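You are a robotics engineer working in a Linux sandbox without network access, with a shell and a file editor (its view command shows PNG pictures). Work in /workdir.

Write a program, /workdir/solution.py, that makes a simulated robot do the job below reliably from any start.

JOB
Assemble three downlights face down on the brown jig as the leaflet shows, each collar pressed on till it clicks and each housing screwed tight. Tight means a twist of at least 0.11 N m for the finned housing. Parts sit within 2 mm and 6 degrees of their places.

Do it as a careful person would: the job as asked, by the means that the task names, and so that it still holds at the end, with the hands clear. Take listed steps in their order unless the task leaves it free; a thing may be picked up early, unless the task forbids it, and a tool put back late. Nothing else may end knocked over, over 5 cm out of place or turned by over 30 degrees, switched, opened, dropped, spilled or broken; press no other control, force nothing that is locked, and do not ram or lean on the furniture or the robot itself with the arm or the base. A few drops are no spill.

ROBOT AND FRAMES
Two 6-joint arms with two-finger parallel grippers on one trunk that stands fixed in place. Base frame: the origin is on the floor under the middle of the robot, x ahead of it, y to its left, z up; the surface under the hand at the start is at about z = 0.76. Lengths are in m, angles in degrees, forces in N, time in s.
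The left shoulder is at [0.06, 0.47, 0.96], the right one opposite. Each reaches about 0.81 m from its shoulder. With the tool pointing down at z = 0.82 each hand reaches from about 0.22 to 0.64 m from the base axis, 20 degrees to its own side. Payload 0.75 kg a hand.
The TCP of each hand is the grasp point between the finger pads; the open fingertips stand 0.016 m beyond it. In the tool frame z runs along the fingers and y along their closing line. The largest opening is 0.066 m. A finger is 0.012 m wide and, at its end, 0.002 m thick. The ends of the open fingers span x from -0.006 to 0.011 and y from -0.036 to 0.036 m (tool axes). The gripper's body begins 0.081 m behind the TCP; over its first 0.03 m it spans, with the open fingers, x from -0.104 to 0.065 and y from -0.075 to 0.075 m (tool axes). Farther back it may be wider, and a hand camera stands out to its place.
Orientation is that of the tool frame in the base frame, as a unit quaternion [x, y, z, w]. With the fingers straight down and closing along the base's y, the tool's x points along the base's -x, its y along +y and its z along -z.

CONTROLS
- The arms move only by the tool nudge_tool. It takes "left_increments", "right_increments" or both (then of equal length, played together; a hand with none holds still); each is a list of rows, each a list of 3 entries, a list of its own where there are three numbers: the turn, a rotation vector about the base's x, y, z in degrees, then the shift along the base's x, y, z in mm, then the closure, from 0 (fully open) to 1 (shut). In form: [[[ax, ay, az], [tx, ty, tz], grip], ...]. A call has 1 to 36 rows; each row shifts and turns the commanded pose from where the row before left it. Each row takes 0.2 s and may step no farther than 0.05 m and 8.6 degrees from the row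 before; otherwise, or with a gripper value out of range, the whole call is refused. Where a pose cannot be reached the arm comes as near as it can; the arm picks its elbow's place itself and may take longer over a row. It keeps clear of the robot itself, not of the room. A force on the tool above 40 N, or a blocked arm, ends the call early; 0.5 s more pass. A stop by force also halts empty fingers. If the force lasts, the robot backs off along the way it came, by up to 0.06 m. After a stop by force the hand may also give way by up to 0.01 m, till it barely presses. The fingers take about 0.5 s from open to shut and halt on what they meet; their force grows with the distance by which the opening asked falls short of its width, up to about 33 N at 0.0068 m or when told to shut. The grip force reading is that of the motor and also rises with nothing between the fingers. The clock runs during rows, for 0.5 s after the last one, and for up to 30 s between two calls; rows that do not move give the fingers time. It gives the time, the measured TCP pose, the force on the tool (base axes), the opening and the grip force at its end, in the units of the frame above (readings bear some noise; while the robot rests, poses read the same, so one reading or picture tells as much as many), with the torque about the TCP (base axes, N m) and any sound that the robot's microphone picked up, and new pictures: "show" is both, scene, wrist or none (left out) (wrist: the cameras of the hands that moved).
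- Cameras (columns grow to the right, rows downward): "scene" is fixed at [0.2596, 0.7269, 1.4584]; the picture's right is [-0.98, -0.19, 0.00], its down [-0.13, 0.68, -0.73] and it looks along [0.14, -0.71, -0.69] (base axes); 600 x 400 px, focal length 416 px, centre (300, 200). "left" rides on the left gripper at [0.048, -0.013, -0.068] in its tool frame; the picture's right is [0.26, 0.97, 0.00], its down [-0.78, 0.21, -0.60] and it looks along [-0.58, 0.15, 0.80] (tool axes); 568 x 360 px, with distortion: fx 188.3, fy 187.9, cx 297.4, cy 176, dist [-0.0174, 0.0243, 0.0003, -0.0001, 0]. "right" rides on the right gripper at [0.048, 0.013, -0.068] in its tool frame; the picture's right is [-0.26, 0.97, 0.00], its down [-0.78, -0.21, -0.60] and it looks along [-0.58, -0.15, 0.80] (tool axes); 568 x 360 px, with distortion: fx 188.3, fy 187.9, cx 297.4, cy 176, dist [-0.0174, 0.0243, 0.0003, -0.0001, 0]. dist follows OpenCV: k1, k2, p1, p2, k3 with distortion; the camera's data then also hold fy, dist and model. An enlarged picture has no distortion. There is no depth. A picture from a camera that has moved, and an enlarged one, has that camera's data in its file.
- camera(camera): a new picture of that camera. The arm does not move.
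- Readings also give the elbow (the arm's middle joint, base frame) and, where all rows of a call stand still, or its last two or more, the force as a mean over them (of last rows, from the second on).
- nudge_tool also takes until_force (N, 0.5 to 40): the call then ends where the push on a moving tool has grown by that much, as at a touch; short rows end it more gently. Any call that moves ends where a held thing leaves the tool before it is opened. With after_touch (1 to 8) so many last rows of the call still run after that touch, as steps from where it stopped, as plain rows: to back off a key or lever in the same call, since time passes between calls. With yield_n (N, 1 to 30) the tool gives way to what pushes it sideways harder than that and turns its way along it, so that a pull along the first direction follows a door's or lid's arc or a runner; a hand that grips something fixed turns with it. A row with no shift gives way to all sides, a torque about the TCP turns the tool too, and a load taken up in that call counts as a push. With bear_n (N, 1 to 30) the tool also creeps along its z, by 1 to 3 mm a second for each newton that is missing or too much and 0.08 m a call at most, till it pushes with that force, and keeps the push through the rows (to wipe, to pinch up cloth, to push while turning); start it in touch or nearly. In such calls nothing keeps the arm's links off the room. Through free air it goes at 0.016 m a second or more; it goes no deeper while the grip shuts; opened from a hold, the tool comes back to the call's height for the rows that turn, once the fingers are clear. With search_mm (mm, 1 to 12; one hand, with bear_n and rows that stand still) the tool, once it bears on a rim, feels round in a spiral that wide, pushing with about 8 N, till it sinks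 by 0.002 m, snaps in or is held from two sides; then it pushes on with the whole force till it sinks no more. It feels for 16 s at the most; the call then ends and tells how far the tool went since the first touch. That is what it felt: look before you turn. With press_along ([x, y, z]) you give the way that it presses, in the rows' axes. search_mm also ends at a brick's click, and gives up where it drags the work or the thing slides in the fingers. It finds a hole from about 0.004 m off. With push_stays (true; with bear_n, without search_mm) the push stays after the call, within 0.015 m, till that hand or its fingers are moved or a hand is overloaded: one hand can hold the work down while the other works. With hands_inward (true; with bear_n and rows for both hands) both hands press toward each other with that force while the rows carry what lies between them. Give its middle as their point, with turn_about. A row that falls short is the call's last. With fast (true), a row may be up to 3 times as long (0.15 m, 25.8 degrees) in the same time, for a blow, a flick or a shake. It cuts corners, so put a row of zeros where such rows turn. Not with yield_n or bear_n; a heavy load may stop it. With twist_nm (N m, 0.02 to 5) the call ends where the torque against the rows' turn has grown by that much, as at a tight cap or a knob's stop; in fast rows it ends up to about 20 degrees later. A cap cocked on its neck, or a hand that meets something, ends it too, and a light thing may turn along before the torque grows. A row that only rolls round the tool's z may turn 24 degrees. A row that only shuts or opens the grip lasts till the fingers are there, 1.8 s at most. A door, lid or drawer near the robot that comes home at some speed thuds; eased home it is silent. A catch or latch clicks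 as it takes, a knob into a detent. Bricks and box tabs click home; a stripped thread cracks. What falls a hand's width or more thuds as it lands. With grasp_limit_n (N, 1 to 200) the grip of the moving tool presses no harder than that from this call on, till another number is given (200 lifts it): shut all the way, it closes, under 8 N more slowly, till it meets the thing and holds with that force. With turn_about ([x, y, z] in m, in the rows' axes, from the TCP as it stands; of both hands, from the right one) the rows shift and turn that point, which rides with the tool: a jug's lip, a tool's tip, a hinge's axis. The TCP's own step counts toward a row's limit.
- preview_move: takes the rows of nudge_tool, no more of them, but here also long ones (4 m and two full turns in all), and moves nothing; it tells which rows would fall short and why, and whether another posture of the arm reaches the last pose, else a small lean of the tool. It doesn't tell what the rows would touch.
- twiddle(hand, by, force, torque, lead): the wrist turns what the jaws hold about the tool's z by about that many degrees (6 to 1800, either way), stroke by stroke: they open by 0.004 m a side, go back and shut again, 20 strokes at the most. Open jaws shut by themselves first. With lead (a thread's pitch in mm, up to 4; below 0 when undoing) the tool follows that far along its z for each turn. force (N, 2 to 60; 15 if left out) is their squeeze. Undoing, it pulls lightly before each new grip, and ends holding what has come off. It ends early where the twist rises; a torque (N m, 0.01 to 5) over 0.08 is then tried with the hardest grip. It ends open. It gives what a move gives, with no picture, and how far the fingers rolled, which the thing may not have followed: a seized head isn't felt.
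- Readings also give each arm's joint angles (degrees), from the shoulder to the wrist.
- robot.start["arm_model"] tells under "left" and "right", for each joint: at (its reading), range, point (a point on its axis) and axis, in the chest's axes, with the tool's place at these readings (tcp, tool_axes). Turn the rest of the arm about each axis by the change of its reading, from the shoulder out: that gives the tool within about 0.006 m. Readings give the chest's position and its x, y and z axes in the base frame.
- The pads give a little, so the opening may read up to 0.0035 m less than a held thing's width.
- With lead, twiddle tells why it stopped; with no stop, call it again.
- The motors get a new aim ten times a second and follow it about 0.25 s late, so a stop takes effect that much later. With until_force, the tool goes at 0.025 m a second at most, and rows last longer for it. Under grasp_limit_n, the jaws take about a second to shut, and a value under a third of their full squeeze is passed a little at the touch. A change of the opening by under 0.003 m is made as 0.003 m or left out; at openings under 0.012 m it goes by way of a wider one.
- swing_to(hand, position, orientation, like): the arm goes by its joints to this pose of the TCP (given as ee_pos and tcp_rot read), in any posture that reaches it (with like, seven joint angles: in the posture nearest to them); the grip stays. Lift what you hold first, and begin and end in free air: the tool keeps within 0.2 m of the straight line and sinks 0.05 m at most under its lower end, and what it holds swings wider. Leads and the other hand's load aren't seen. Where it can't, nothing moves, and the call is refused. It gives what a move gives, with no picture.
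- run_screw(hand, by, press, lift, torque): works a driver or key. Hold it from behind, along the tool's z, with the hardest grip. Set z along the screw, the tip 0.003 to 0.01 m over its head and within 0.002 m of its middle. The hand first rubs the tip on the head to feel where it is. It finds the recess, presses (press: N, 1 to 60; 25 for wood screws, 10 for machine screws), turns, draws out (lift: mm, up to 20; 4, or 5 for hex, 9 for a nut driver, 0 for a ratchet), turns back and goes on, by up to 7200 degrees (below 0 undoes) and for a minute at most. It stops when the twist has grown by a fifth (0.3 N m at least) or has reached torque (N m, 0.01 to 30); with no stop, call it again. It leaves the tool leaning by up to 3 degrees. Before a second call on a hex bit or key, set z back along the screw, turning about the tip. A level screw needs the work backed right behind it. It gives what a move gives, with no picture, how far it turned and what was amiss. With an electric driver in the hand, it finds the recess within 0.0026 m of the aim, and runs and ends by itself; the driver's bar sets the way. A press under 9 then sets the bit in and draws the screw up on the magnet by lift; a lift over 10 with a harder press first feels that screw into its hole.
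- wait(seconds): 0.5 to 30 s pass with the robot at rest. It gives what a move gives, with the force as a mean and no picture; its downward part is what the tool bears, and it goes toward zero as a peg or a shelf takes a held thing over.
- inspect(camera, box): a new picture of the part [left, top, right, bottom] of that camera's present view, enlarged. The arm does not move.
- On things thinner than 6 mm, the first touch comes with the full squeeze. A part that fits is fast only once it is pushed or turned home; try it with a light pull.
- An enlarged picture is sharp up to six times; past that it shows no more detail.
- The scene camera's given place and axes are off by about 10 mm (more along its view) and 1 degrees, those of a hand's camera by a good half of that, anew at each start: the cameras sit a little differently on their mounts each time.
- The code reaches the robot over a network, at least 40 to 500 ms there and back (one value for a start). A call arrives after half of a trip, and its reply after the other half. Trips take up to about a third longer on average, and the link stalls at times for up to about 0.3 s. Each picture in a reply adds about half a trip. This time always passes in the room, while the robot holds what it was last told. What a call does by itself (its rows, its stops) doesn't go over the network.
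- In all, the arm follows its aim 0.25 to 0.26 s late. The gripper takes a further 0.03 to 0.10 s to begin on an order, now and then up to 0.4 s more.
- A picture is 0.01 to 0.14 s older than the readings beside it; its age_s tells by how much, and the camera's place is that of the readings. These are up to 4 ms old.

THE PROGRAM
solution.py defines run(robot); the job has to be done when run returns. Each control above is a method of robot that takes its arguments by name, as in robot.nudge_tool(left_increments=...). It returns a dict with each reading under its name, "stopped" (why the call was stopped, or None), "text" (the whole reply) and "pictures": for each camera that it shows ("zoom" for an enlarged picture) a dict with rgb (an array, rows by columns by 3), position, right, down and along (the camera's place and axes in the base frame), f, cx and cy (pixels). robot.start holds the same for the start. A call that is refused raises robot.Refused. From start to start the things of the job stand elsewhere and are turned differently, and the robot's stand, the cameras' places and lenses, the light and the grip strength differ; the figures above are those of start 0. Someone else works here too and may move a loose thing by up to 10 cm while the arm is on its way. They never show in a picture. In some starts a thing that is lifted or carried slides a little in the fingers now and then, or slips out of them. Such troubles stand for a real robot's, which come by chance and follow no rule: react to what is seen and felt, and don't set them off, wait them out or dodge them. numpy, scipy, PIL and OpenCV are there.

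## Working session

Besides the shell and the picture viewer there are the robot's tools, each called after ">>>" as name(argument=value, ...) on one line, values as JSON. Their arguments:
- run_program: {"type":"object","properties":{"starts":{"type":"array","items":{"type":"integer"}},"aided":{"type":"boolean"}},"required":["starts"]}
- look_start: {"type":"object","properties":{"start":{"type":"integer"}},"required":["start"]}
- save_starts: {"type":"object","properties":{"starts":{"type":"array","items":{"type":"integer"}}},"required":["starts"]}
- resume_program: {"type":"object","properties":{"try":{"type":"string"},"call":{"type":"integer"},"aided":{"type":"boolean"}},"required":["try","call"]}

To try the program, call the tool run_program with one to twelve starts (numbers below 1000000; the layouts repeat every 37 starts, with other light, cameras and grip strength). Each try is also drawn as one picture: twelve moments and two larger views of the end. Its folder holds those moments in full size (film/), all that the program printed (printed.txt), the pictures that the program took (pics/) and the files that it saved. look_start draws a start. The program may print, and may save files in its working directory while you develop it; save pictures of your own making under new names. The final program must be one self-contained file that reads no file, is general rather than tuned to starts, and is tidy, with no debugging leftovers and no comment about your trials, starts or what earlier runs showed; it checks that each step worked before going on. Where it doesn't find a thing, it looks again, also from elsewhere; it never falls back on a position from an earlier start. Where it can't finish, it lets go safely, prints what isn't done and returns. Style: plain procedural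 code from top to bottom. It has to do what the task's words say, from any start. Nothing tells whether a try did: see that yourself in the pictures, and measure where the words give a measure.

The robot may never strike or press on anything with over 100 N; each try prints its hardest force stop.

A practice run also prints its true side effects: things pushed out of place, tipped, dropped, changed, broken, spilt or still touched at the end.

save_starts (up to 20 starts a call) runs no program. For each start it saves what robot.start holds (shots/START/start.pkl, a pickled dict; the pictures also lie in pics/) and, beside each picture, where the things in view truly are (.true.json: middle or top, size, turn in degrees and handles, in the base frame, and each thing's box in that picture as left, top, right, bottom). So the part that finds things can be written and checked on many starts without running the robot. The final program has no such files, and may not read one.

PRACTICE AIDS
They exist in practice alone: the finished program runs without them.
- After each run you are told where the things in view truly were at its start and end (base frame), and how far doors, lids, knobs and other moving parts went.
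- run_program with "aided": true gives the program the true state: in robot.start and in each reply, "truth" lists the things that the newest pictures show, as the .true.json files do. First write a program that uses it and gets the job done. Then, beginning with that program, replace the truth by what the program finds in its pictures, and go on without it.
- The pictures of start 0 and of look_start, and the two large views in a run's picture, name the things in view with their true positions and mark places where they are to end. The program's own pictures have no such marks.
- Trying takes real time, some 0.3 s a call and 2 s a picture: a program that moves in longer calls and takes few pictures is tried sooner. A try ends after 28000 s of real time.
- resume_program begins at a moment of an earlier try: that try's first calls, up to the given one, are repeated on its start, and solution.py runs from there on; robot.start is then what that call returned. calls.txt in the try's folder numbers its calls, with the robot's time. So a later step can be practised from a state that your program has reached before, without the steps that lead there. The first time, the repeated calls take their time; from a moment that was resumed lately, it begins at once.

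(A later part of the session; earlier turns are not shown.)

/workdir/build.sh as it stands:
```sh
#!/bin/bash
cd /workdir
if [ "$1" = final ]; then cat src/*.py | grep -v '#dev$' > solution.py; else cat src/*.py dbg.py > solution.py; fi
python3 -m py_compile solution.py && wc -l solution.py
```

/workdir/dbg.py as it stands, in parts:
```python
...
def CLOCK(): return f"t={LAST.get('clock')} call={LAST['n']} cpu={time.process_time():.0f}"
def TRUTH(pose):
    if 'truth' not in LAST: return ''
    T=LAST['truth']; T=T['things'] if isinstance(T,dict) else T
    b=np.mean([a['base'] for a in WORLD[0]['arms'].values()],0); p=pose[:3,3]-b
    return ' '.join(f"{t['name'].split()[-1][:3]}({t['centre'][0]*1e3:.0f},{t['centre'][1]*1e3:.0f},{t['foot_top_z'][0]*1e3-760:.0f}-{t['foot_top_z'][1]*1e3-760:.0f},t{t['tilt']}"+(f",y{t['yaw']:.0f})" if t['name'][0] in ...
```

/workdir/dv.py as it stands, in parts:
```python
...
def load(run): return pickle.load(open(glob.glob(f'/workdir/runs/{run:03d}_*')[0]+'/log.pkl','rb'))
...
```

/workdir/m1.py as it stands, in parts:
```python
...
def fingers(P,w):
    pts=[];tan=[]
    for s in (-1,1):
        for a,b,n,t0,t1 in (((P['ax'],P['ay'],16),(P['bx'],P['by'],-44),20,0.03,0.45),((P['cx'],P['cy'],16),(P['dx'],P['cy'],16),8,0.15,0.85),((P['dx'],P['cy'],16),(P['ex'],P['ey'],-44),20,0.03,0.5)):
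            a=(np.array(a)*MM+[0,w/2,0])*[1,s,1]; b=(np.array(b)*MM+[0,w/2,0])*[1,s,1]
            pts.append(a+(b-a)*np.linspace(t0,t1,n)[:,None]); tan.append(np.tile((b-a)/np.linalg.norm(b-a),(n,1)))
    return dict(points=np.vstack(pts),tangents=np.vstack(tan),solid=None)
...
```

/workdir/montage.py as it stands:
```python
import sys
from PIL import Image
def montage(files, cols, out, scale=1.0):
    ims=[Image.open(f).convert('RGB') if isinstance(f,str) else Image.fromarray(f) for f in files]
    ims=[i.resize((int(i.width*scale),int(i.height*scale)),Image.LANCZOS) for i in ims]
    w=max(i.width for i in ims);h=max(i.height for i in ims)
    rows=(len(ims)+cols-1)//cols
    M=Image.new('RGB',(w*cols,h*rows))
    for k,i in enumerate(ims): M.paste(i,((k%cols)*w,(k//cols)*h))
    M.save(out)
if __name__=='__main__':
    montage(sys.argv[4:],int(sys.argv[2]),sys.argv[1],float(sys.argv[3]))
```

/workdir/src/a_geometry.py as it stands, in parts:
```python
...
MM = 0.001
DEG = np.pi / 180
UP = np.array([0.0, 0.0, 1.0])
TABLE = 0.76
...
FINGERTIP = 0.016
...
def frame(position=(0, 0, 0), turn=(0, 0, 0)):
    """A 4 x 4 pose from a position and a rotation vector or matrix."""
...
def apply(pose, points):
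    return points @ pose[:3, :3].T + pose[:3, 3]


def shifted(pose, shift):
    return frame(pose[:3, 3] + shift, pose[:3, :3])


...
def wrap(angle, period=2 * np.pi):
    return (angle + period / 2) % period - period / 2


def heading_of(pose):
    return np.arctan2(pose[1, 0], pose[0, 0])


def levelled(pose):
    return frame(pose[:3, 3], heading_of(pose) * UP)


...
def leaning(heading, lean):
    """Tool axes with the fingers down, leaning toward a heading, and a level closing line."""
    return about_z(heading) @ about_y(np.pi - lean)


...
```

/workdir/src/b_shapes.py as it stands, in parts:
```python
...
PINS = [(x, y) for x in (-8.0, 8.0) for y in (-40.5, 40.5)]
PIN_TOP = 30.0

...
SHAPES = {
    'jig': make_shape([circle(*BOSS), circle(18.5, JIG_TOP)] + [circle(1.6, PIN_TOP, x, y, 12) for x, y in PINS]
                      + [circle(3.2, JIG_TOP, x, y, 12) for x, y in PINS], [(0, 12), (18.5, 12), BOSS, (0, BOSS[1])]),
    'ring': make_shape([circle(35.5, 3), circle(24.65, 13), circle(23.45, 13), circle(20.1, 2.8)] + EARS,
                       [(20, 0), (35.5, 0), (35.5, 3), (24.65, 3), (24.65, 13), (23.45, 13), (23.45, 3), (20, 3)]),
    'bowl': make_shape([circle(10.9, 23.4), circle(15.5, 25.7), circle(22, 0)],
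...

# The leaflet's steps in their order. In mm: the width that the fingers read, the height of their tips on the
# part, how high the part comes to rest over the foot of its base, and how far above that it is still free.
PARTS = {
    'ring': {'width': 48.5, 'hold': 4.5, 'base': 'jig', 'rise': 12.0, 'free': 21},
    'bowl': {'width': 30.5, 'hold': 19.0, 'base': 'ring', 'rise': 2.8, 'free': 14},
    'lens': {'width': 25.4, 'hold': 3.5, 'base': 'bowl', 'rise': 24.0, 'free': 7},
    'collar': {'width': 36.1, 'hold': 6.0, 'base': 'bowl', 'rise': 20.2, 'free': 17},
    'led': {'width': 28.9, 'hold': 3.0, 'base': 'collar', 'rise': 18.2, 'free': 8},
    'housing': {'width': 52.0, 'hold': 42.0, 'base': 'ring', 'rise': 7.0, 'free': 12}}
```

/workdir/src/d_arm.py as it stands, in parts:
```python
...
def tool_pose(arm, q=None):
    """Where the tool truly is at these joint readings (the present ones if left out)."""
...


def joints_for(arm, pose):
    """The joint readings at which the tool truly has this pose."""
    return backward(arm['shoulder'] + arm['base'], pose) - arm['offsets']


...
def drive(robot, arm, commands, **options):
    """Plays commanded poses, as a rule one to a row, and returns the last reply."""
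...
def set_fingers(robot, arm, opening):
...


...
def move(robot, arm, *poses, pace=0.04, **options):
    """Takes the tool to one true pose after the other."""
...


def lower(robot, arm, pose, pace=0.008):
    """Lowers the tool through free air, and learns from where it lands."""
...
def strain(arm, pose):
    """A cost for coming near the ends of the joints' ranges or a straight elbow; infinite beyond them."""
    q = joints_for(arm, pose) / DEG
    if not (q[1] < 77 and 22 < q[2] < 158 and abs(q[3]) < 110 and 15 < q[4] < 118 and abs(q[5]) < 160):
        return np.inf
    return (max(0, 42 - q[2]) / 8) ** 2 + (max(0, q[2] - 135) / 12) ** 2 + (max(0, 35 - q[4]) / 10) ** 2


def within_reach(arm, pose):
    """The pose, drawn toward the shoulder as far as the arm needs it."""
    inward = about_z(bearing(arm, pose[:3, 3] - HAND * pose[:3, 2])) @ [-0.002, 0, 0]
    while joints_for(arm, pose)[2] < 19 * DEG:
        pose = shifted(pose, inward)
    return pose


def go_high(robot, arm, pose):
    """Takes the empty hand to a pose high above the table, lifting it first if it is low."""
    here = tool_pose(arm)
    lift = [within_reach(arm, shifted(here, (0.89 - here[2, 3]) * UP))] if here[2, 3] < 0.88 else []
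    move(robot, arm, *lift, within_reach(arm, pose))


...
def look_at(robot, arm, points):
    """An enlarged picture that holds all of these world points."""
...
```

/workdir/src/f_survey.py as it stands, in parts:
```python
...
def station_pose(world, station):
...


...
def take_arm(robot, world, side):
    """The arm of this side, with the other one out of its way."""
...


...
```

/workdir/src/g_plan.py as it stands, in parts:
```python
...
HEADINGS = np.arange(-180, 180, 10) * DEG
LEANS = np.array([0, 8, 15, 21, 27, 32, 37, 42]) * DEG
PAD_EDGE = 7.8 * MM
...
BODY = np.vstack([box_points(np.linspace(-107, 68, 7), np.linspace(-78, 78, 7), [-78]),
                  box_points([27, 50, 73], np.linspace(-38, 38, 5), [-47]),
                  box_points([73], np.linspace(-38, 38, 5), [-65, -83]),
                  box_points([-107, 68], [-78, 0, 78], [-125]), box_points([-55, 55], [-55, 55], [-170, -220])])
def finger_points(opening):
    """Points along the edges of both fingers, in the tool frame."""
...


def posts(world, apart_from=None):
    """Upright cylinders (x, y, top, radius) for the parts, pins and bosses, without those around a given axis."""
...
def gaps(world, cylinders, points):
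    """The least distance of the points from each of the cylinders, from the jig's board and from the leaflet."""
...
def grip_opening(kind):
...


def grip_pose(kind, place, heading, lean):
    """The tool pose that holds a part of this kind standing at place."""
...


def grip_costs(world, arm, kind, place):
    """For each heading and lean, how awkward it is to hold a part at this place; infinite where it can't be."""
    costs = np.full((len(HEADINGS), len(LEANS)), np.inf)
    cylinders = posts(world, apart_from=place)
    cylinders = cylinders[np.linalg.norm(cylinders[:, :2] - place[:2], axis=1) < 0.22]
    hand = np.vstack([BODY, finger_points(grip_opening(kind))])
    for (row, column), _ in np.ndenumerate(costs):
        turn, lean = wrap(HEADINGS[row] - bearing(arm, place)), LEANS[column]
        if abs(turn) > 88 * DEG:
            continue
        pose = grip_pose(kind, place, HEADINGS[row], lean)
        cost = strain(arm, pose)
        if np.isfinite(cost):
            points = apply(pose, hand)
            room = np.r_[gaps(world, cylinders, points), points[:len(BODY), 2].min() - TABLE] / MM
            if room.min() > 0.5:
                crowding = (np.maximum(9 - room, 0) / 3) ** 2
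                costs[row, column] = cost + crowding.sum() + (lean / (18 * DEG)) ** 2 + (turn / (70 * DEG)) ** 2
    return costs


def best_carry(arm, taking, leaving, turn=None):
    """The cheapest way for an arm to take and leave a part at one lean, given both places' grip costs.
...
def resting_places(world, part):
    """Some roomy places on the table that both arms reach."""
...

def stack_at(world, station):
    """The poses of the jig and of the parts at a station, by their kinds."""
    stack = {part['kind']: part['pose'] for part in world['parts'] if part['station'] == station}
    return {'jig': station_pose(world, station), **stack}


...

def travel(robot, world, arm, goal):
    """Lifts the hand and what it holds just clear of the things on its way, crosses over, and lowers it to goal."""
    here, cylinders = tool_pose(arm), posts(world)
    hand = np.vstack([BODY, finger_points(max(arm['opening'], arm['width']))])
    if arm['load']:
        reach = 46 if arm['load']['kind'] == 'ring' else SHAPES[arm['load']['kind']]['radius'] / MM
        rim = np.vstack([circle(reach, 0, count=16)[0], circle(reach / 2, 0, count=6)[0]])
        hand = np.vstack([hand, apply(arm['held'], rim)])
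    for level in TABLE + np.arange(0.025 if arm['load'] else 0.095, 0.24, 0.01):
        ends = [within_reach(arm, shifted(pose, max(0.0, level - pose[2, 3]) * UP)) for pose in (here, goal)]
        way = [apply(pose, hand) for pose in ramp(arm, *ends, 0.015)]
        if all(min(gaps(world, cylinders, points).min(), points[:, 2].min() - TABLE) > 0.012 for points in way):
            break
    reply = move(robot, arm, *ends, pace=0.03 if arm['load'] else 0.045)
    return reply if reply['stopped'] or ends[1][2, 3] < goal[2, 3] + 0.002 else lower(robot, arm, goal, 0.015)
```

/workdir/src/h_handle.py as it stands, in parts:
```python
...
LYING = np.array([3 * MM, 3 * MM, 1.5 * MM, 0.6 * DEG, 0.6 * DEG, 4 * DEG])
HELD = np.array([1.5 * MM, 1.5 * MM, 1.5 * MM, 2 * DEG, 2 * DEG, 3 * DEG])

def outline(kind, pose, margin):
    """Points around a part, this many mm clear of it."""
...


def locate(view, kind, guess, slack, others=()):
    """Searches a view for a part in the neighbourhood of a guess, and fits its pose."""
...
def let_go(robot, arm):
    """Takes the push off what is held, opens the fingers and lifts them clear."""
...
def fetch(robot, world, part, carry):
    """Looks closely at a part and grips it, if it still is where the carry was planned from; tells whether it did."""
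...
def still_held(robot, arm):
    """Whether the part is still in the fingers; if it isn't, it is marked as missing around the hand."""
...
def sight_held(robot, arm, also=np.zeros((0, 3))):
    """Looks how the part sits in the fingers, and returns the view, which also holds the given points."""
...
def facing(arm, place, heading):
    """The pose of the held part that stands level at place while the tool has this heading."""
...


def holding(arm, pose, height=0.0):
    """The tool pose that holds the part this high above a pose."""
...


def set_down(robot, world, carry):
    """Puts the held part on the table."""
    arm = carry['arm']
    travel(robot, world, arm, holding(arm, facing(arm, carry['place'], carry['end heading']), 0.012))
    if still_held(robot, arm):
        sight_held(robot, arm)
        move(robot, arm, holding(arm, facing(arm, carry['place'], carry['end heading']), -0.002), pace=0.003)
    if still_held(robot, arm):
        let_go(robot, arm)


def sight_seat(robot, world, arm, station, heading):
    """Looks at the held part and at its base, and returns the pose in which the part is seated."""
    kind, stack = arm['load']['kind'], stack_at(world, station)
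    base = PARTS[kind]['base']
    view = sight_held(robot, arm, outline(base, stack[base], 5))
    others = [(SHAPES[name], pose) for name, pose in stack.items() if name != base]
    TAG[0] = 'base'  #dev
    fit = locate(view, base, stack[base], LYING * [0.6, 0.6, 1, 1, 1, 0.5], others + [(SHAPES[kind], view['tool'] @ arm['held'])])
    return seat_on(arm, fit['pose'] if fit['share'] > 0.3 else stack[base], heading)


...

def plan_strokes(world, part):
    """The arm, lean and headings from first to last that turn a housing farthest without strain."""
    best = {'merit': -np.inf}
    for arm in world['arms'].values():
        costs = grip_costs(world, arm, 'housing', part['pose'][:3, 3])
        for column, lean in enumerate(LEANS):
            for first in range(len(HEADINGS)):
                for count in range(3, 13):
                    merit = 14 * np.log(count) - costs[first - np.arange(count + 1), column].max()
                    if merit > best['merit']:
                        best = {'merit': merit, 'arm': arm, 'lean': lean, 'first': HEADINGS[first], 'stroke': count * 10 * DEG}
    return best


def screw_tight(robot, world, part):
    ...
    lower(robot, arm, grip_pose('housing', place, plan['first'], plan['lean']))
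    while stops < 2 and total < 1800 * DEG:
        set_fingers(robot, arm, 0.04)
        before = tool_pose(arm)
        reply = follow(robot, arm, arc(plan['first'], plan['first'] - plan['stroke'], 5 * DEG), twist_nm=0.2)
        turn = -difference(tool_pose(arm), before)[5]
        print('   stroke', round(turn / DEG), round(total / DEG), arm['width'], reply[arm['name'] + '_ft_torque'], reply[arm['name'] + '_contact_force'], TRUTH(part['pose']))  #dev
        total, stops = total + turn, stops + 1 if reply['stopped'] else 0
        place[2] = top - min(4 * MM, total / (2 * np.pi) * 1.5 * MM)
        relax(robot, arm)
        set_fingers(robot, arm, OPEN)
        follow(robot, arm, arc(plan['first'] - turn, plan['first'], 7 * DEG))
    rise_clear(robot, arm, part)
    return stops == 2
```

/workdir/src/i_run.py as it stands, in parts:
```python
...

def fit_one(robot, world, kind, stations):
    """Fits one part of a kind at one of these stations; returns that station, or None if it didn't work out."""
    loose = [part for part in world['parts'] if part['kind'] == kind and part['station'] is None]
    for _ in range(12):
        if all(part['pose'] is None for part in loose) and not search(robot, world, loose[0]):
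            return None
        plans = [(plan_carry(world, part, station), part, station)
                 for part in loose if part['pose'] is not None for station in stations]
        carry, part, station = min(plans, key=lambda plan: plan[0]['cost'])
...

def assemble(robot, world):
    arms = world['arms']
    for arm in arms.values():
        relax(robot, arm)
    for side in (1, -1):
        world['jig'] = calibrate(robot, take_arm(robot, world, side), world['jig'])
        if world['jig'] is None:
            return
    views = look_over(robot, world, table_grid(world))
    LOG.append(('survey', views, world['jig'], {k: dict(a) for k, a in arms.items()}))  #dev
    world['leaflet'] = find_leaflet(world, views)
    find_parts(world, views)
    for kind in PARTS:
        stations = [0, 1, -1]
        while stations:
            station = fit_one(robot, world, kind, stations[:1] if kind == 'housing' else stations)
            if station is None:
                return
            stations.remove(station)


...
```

```bash
cd /workdir; python3 - <<'E'
p='/workdir/src/b_shapes.py'; s=open(p).read()
i=s.index("# The leaflet's steps")
s=s[:i]+'''# The leaflet's steps in their order. In mm: the width that the fingers read, the height of their tips on the
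# part, how high over the table the part comes to rest at a station, and how far above that it is still free.
PARTS = {
    'ring': {'width': 48.6, 'hold': 4.5, 'seat': 12.0, 'free': 13},
    'bowl': {'width': 30.7, 'hold': 19.0, 'seat': 14.8, 'free': 12},
    'lens': {'width': 25.4, 'hold': 3.5, 'seat': 38.2, 'free': 5},
    'collar': {'width': 36.5, 'hold': 6.0, 'seat': 35.0, 'free': 15},
    'led': {'width': 28.9, 'hold': 3.0, 'seat': 51.6, 'free': 7},
    'housing': {'width': 52.7, 'hold': 42.0, 'seat': 19.0, 'free': 9}}
COLLAR_SHOULDER, SCREW_TRAVEL = 17.5 * MM, 4 * MM


'''
s=s.replace("PIN_TOP = 30.0","PIN_TOP = 26.0")
open(p,'w').write(s)

p='/workdir/src/g_plan.py'; s=open(p).read()
s=s.replace("LEANS = np.array([0, 8, 15, 21, 27, 32, 37, 42]) * DEG","LEANS = np.array([0, 8, 15, 21, 27, 32, 36, 40, 43, 46]) * DEG\nHARD, BLOCKED = 14, 100  # costs of a grip that is better avoided, and of one that touches something")
s=s.replace('''            if room.min() > 0.5:
                crowding = (np.maximum(9 - room, 0) / 3) ** 2
                costs[row, column] = cost + crowding.sum() + (lean / (18 * DEG)) ** 2 + (turn / (70 * DEG)) ** 2
''','''            crowding = (np.clip(9 - room, 0, 12) / 3) ** 2 + BLOCKED * (room < 0.5)
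            costs[row, column] = cost + crowding.sum() + (lean / (18 * DEG)) ** 2 + (turn / (70 * DEG)) ** 2
''')
s=s.replace("to hold a part at this place; infinite where it can't be.","to hold a part at this place; infinite beyond reach.")
i=s.index("def stack_at"); j=s.index("def travel")
s=s[:i]+'''def seat_pose(world, kind, station):
    """Where a part belongs at a station, with a ring's ears along the jig."""
    return station_pose(world, station) @ frame(PARTS[kind]['seat'] * MM * UP, np.pi / 2 * UP)


def plan_carry(world, part, station=None):
    """The next carry for a part: to a station, or to a place on the table from where it can go on.

    Without a station it is only to be set aside.
    """
    kind, arms = part['kind'], list(world['arms'].values())
    taking = [grip_costs(world, arm, kind, part['pose'][:3, 3]) for arm in arms]
    carries, detour = [{'cost': np.inf}], 4 + 2 * part['carries']
    if station is not None:
        seat = seat_pose(world, kind, station)
        seating = [grip_costs(world, arm, kind, seat[:3, 3]) for arm in arms]
        turn = heading_of(seat) - heading_of(part['pose']) if kind == 'ring' else None
        carries = [{**best_carry(*way, turn), 'place': None} for way in zip(arms, taking, seating)]
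        if min(carry['cost'] for carry in carries) < np.min(taking) + np.min(seating) + detour:
            return min(carries, key=lambda carry: carry['cost'])
    for place in resting_places(world, part):
        resting = [grip_costs(world, arm, kind, place) for arm in arms]
        onward = 0 if station is None else min(best_carry(*way)['cost'] for way in zip(arms, resting, seating))
        for arm, take, leave in zip(arms, taking, resting):
            carry = best_carry(arm, take, leave)
            carries.append({**carry, 'cost': carry['cost'] + onward + detour, 'place': place})
    return min(carries, key=lambda carry: carry['cost'])


def loose_parts(world):
    return [part for part in world['parts'] if part['station'] is None and part['pose'] is not None]


def awkwardness(world, part):
    """The cost of the best grip on a part where it lies."""
    return min(grip_costs(world, arm, part['kind'], part['pose'][:3, 3]).min() for arm in world['arms'].values())


def worst_neighbour(world, part):
    """The loose part, if there is one, that makes it hard to grip this one."""
    worst, best = None, awkwardness(world, part) - 4
    for other in loose_parts(world) if best + 4 > HARD else []:
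        if other is not part and np.linalg.norm(other['pose'][:3, 3] - part['pose'][:3, 3]) < 0.2:
            cost = awkwardness({**world, 'parts': [one for one in world['parts'] if one is not other]}, part)
            if cost < best and awkwardness(world, other) < BLOCKED:
                worst, best = other, cost
    return worst


'''+s[j:]
open(p,'w').write(s)

p='/workdir/src/d_arm.py'; s=open(p).read()
s=s.replace("22 < q[2] < 158","15 < q[2] < 158").replace("(max(0, 42 - q[2]) / 8) ** 2","(max(0, 42 - q[2]) / 7) ** 2").replace("[2] < 19 * DEG","[2] < 13 * DEG")
s=s.replace("    move(robot, arm, *lift, within_reach(arm, pose))","    move(robot, arm, *lift, within_reach(arm, pose))")
open(p,'w').write(s)

p='/workdir/src/h_handle.py'; s=open(p).read()
i=s.index("def sight_seat(")
j=s.index("def plan_strokes")
s=s[:i]+'''def stacked(world, station):
    """The shapes and poses of the parts at a station, by their kinds."""
    return {part['kind']: (SHAPES[part['kind']], part['pose']) for part in world['parts'] if part['station'] == station}


def find_seat(world, view, kind, station, pose):
    """Where a view puts the seat of a part that now has this pose, going by the jig or by the ring on it."""
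    others = {**stacked(world, station), kind: (SHAPES[kind], pose)}
    base, nominal = ('jig', station_pose(world, station)) if kind == 'ring' else ('ring', others.pop('ring')[1])
    TAG[0] = 'base'  #dev
    fit = locate(view, base, nominal, FIXED, list(others.values()))
    return shifted(seat_pose(world, kind, station), (fit['pose'] - nominal)[:3, 3] * (fit['share'] > 0.35))


def sight_seat(robot, world, arm, station, heading):
    """Looks at the held part and at the station; returns the seated pose for a tool of about this heading."""
    kind = arm['load']['kind']
    view = sight_held(robot, arm, outline('ring', seat_pose(world, 'ring', station), 3))
    return turned_for(arm, find_seat(world, view, kind, station, view['tool'] @ arm['held']), heading)


def turned_for(arm, seat, heading):
    """A seat, turned as far as the held part allows to suit a tool of this heading."""
    free = facing(arm, seat[:3, 3], heading)
    if arm['load']['kind'] != 'ring':
        return free
    return free @ frame(turn=wrap(heading_of(seat) - heading_of(free), np.pi) * UP)


def insert(robot, world, carry, station):
    """Brings the held part onto its seat at a station; tells whether it got there."""
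    arm, heading = carry['arm'], carry['end heading']
    kind = arm['load']['kind']
    free = PARTS[kind]['free'] * MM
    seat = turned_for(arm, seat_pose(world, kind, station), heading)
    travel(robot, world, arm, holding(arm, seat, 0.05 if kind == 'housing' else free + 0.016))
    if still_held(robot, arm):
        seat = sight_seat(robot, world, arm, station, heading)
        lower(robot, arm, holding(arm, seat, free + 0.004), pace=0.005)
    for attempt in range(6):
        if not still_held(robot, arm):
            return False
        seat = sight_seat(robot, world, arm, station, heading)
        print('   aim', (tool_pose(arm) @ arm['held'] - seat)[:3, 3] / MM)  #dev
        move(robot, arm, holding(arm, seat, free), holding(arm, seat, -0.002), pace=0.002)
        if not still_held(robot, arm):
            return False
        down = (tool_pose(arm) @ arm['held'] - seat)[:3, 3] / MM  #dev
        seat = sight_seat(robot, world, arm, station, heading)
        offset = (tool_pose(arm) @ arm['held'] - seat)[:3, 3]
        print('   down', down, 'seen', offset / MM, TRUTH(seat))  #dev
        if offset[2] < 0.0022:
            return True
        move(robot, arm, shifted(tool_pose(arm), (free + 0.004 - offset[2]) * UP), pace=0.005)
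    return True


def is_seated(robot, world, arm, part, station):
    """Looks whether a part that was let go at a station sits on its seat, and notes where it is."""
    kind = part['kind']
    view = look_at(robot, arm, np.vstack([outline(kind, part['pose'], 8), outline('ring', seat_pose(world, 'ring', station), 3)]))
    seat = find_seat(world, view, kind, station, part['pose'])
    TAG[0] = 'after'  #dev
    fit = locate(view, kind, frame(seat[:3, 3], part['pose'][:3, :3]), HELD)
    offset, tilt = (fit['pose'] - seat)[:3, 3], np.arccos(min(fit['pose'][2, 2], 1))
    print('   after', round(fit['share'], 2), offset / MM, round(tilt / DEG, 1), TRUTH(fit['pose']))  #dev
    part['pose'] = levelled(fit['pose'])
    return fit['share'] > 0.45 and np.linalg.norm(offset[:2]) < 0.0022 and offset[2] < 0.0028 and tilt < 4 * DEG


def press_home(robot, world, part):
    """Presses a collar down with a fingertip on either side of its nub; tells whether it clicked."""
    place = part['pose'][:3, 3]
    costs = {side: grip_costs(world, arm, 'led', place + COLLAR_SHOULDER * UP) for side, arm in world['arms'].items()}
    side = min(costs, key=lambda side: costs[side].min())
    row, column = np.unravel_index(costs[side].argmin(), costs[side].shape)
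    arm, axes = take_arm(robot, world, side), leaning(HEADINGS[row], LEANS[column])
    touch = axes @ [PAD_EDGE if column else 0.003, 0, FINGERTIP]
    for force in (20, 24, 28):
        travel(robot, world, arm, frame(place + (COLLAR_SHOULDER + 0.025) * UP - touch, axes))
        set_fingers(robot, arm, grip_opening('collar'))
        view = look_at(robot, arm, np.vstack([outline('collar', part['pose'], 5), outline('ring', seat_pose(world, 'ring', part['station']), 3)]))
        top = find_seat(world, view, 'collar', part['station'], part['pose'])[:3, 3] + COLLAR_SHOULDER * UP
        arm['opening'] = 0.023
        lower(robot, arm, frame(top + 0.008 * UP - touch, axes), pace=0.005)
        move(robot, arm, frame(top - 0.002 * UP - touch, axes), pace=0.003)
        print('   touch', (tool_pose(arm)[:3, 3] + touch - top) / MM, arm['name'], LEANS[column] / DEG)  #dev
        reply = drive(robot, arm, [arm['aim']] * 10, bear_n=force, press_along=[0, 0, -1])
        print('   press', force, (tool_pose(arm)[:3, 3] + touch - top) / MM, reply[arm['name'] + '_contact_force'])  #dev
        move(robot, arm, shifted(tool_pose(arm), 0.022 * UP), pace=0.008)
        if 'snap' in reply['text'] or 'click' in reply['text']:
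            return True
    return False


'''+s[j:]
s=s.replace("HELD = np","FIXED = np.array([1.8 * MM, 1.8 * MM, 1.5 * MM, 0.5 * DEG, 0.5 * DEG, 2 * DEG])\nHELD = np")
s=s.replace('''    if still_held(robot, arm):
        let_go(robot, arm)
''','''    if still_held(robot, arm):
        part = arm['load']
        print('   set down', (tool_pose(arm) @ arm['held'])[:3, 3] / MM - carry['place'] / MM)  #dev
        let_go(robot, arm)
        part['pose'][2, 3] = TABLE
''')
s=s.replace("min(4 * MM, total","min(SCREW_TRAVEL, total")
open(p,'w').write(s)

p='/workdir/src/i_run.py'; s=open(p).read()
i=s.index("def fit_one"); j=s.index("def assemble")
s=s[:i]+'''def take(robot, world, part, carry):
    """Fetches a part for a carry that has been planned; tells whether it is in the fingers."""
    print(part['kind'], part['pose'][:3, 3], carry['arm']['name'], round(carry['cost'], 1), np.round([carry['heading'] / DEG, carry['end heading'] / DEG, carry['lean'] / DEG]), carry['place'], CLOCK())  #dev
    take_arm(robot, world, carry['arm']['side'])
    held = fetch(robot, world, part, carry)
    part['carries'] += held
    return held


def set_aside(robot, world, part):
    """Moves a loose part to a roomy place."""
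    for _ in range(3):
        if part['pose'] is None and not search(robot, world, part):
            return
        carry = plan_carry(world, part)
        if carry['cost'] >= BLOCKED:
            return
        if take(robot, world, part, carry):
            return set_down(robot, world, carry)


def clear_the_way(robot, world, kind):
    """Before a step, moves the parts that it would shut in, and those that are in the way of its own."""
    built = [{'kind': kind, 'pose': seat_pose(world, kind, station), 'station': station} for station in (-1, 0, 1)]
    later = {**world, 'parts': world['parts'] + built}
    for part in loose_parts(world):
        if part['pose'] is None or awkwardness(later, part) < HARD:
            continue
        for _ in range(2):
            neighbour = part['pose'] is not None and worst_neighbour(world, part)
            if neighbour:
                set_aside(robot, world, neighbour)
        if part['pose'] is not None and awkwardness(later, part) > max(HARD, awkwardness(world, part) + 3):
            set_aside(robot, world, part)


def fit_one(robot, world, kind, stations):
    """Fits one part of a kind at one of these stations; returns that station, or None if it didn't work out."""
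    loose = [part for part in world['parts'] if part['kind'] == kind and part['station'] is None]
    for _ in range(12):
        if all(part['pose'] is None for part in loose) and not search(robot, world, loose[0]):
            return None
        plans = [(plan_carry(world, part, station), part, station)
                 for part in loose if part['pose'] is not None for station in stations]
        carry, part, station = min(plans, key=lambda plan: plan[0]['cost'])
        if carry['cost'] >= BLOCKED:
            return None
        if not take(robot, world, part, carry):
            continue
        if carry['place'] is not None:
            set_down(robot, world, carry)
            continue
        if not insert(robot, world, carry, station):
            continue
        let_go(robot, carry['arm'])
        if not is_seated(robot, world, carry['arm'], part, station):
            loose, stations = [part], [station]
            continue
        part['station'], part['pose'] = station, seat_pose(world, kind, station)
        if kind == 'collar':
            press_home(robot, world, part)
        if kind == 'housing':
            screw_tight(robot, world, part)
        return station
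    return None


'''+s[j:]
s=s.replace("        stations = [0, 1, -1]\n","        clear_the_way(robot, world, kind)\n        stations = [0, 1, -1]\n")
open(p,'w').write(s)
E
./build.sh
cat > p2.py <<'E'
from dv import *
import time
def take(robot,world,part,c):
    OUT.append(f"{part['kind'][:3]}:{c['arm']['name'][0]}{c['cost']:.0f}/{c['lean']/DEG:.0f}"+('>' if c['place'] is not None else '')); part['carries']+=1; CUR[:]=[part]; return True
def set_down(robot,world,c):
    part=CUR[0]; part['pose']=frame(c['place'],UP*(heading_of(part['pose'])+c['end heading']-c['heading']))
CUR=[]
insert=is_seated=press_home=let_go=lambda *a:True
search=lambda *a:False
def screw_tight(robot,world,part):
    pl=plan_strokes(world,part); OUT.append(f"[{pl['arm']['name'][0]} {pl['lean']/DEG:.0f} {pl['stroke']/DEG:.0f}]"); return True
for s in map(int,sys.argv[1:]):
    world=pickle.load(open(f'world{s}.pkl','rb')); OUT=[]
    t=time.time()
    for kind in PARTS:
        clear_the_way(None,world,kind); OUT.append('|'); stations=[0,1,-1]
        while stations:
            st=fit_one(None,world,kind,stations[:1] if kind=='housing' else stations)
            if st is None: OUT.append('FAIL'); break
            stations.remove(st)
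    print(s,round(time.time()-t),' '.join(OUT))
E
python3 p2.py 10 11 16 13 14
```

```text
1412 solution.pyTraceback (most recent call last):
  File "/workdir/p2.py", line 18, in <module>
    st=fit_one(None,world,kind,stations[:1] if kind=='housing' else stations)
  File "<string>", line 1328, in fit_one
  File "<string>", line 1283, in take
NameError: name 'CLOCK' is not defined
```

```bash
cd /workdir; python3 - <<'E'
s=open('dv.py').read()
s+='''
TAG=['']; CLOCK=lambda:''; TRUTH=lambda p:''
'''
open('dv.py','w').write(s)
s=open('p2.py').read()
s=s.replace("from dv import *","exec(open('dv.py').read())")
open('p2.py','w').write(s)
E
python3 p2.py 10 11 16 13 14
```

```text
10 20 | rin:l3/0 rin:l3/8 FAIL | bow:l0/0 bow:l0/8 bow:l5/0> bow:r1/8 | len:l0/0 len:l0/8 len:r1/15 | col:r1/8 col:r4/0> col:l0/0 FAIL | led:r1/8 led:r5/8> led:l0/0 FAIL | hou:r4/0> hou:l0/8 [l 8 120] hou:r10/27> hou:l0/0 [l 0 120] FAIL
11 23 | rin:l3/0 rin:l3/0 FAIL | bow:l0/0 bow:l0/0 bow:l4/0> bow:r0/8 | len:l0/0 len:l0/0 len:l4/21 | col:r1/8 col:r5/0> col:l0/0 col:r14/43 | led:l0/0 led:r1/8 led:r5/0> led:l0/0 | hou:r4/0> hou:l0/8 [l 8 120] hou:r4/0> hou:l0/0 [l 0 120] hou:r7/32 [r 21 120]
16 22 | rin:l2/0 rin:l5/21 rin:l6/0> rin:r3/0 len:l11/21> | bow:l0/0 bow:l3/21 bow:l5/0> bow:r0/0 | len:r0/0 len:l0/0 len:r2/15 | col:r0/0 col:r1/15 col:r4/0> col:l0/0 | led:r0/0 led:l0/0 led:r3/15 | hou:r1/15 [r 21 120] hou:r4/0> hou:l0/0 [l 0 120] hou:r5/27 [r 0 120]
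13 23 | rin:l6/15 rin:l7/8> rin:r2/0 rin:l8/8> rin:r5/15 | bow:r0/8 bow:l3/15 bow:l5/0> bow:r1/15 | len:r0/0 len:l3/15 len:r6/27 | col:r0/0 col:r1/15 col:r7/0> col:l3/21 | led:r0/0 led:r2/15 led:r8/32 | hou:r2/15 [r 27 120] hou:r7/0> hou:l3/21 [l 32 110] FAIL
14 21 | rin:l2/0 rin:l6/0> rin:r3/0 rin:l7/21 | bow:r0/0 bow:l0/0 bow:l4/21 | len:r0/0 len:l0/0 len:r1/15 | col:r0/0 col:r2/15 col:r5/0> col:l0/0 | led:r0/0 led:r2/15 led:r14/32 | hou:r2/15 [r 21 120] hou:r4/0> hou:l0/0 [l 8 120] hou:r8/32 [r 0 120]
```

```bash
cd /workdir; cat > p3.py <<'E'
from dv import *
world=pickle.load(open(f'world10.pkl','rb'))
part=[p for p in world['parts'] if p['kind']=='led' and p['pose'][0,3]>0.6][0]; place=part['pose'][:3,3]
print(place, awkwardness(world,part), worst_neighbour(world,part))
cyl=posts(world,place); hand=np.vstack([BODY,finger_points(grip_opening('led'))])
for arm in world['arms'].values():
    C=grip_costs(world,arm,'led',place)
    for r,c in zip(*np.nonzero(np.isfinite(C))):
        pose=grip_pose('led',place,HEADINGS[r],LEANS[c]); pts=apply(pose,hand); g=gaps(world,cyl,pts)/MM
        print(arm['name'],round(HEADINGS[r]/DEG),round(LEANS[c]/DEG),round(C[r,c]),(joints_for(arm,pose)/DEG).round(),'post',g[:-2].min().round(),cyl[g[:-2].argmin()],'board',g[-2].round(),'leaf',g[-1].round(),'table',((pts[:len(BODY),2].min()-TABLE)/MM).round())
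E
python3 p3.py
```

```text
[0.634 0.002 0.76 ] inf None
```

```bash
cd /workdir; python3 - <<'E'
p='/workdir/src/d_arm.py'; s=open(p).read()
i=s.index("    if not (q[1] < 77"); j=s.index("def within_reach")
s=s[:i]+'''    if not (q[1] < 80.8 and 15 < q[2] < 158 and abs(q[3]) < 110 and 15 < q[4] < 118 and abs(q[5]) < 160):
        return np.inf
    return np.sum(np.maximum([(q[1] - 76) / 2, (42 - q[2]) / 8, (q[2] - 135) / 12, (35 - q[4]) / 10], 0) ** 2)


'''+s[j:]
s=s.replace("[2] < 13 * DEG","[2] < 16 * DEG")
open(p,'w').write(s)
E
python3 p3.py; python3 p2.py 10; ./build.sh
```

```text
[0.634 0.002 0.76 ] 233.13966111915465 None
left -40 46 233 [-42.  80.  29.   5.  26.  -1.] post 5.0 [0.494 0.006 0.786 0.004] board 0.0 leaf 10.0 table -0.0
right 30 46 354 [ 42.  80.  28. -18.  30.  28.] post -15.0 [ 0.616 -0.082  0.822  0.029] board -2.0 leaf 22.0 table -0.0
right 40 46 346 [39. 79. 30.  2. 27.  2.] post -17.0 [ 0.616 -0.082  0.822  0.029] board 0.0 leaf 25.0 table -0.0
right 50 46 349 [ 37.  80.  28.  21.  30. -24.] post -26.0 [ 0.616 -0.082  0.822  0.029] board 0.0 leaf 28.0 table -0.0
10 22 | rin:l3/0 rin:l3/8 FAIL | bow:l0/0 bow:l0/8 bow:l5/0> bow:r1/8 | len:l0/0 len:l0/8 len:r1/8 | col:r1/8 col:r4/0> col:l0/0 FAIL | led:r1/8 led:r5/8> led:l0/0 FAIL | hou:r4/0> hou:l0/8 [l 8 120] hou:r9/27> hou:l0/0 [l 0 120] FAIL
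1412 solution.py
```

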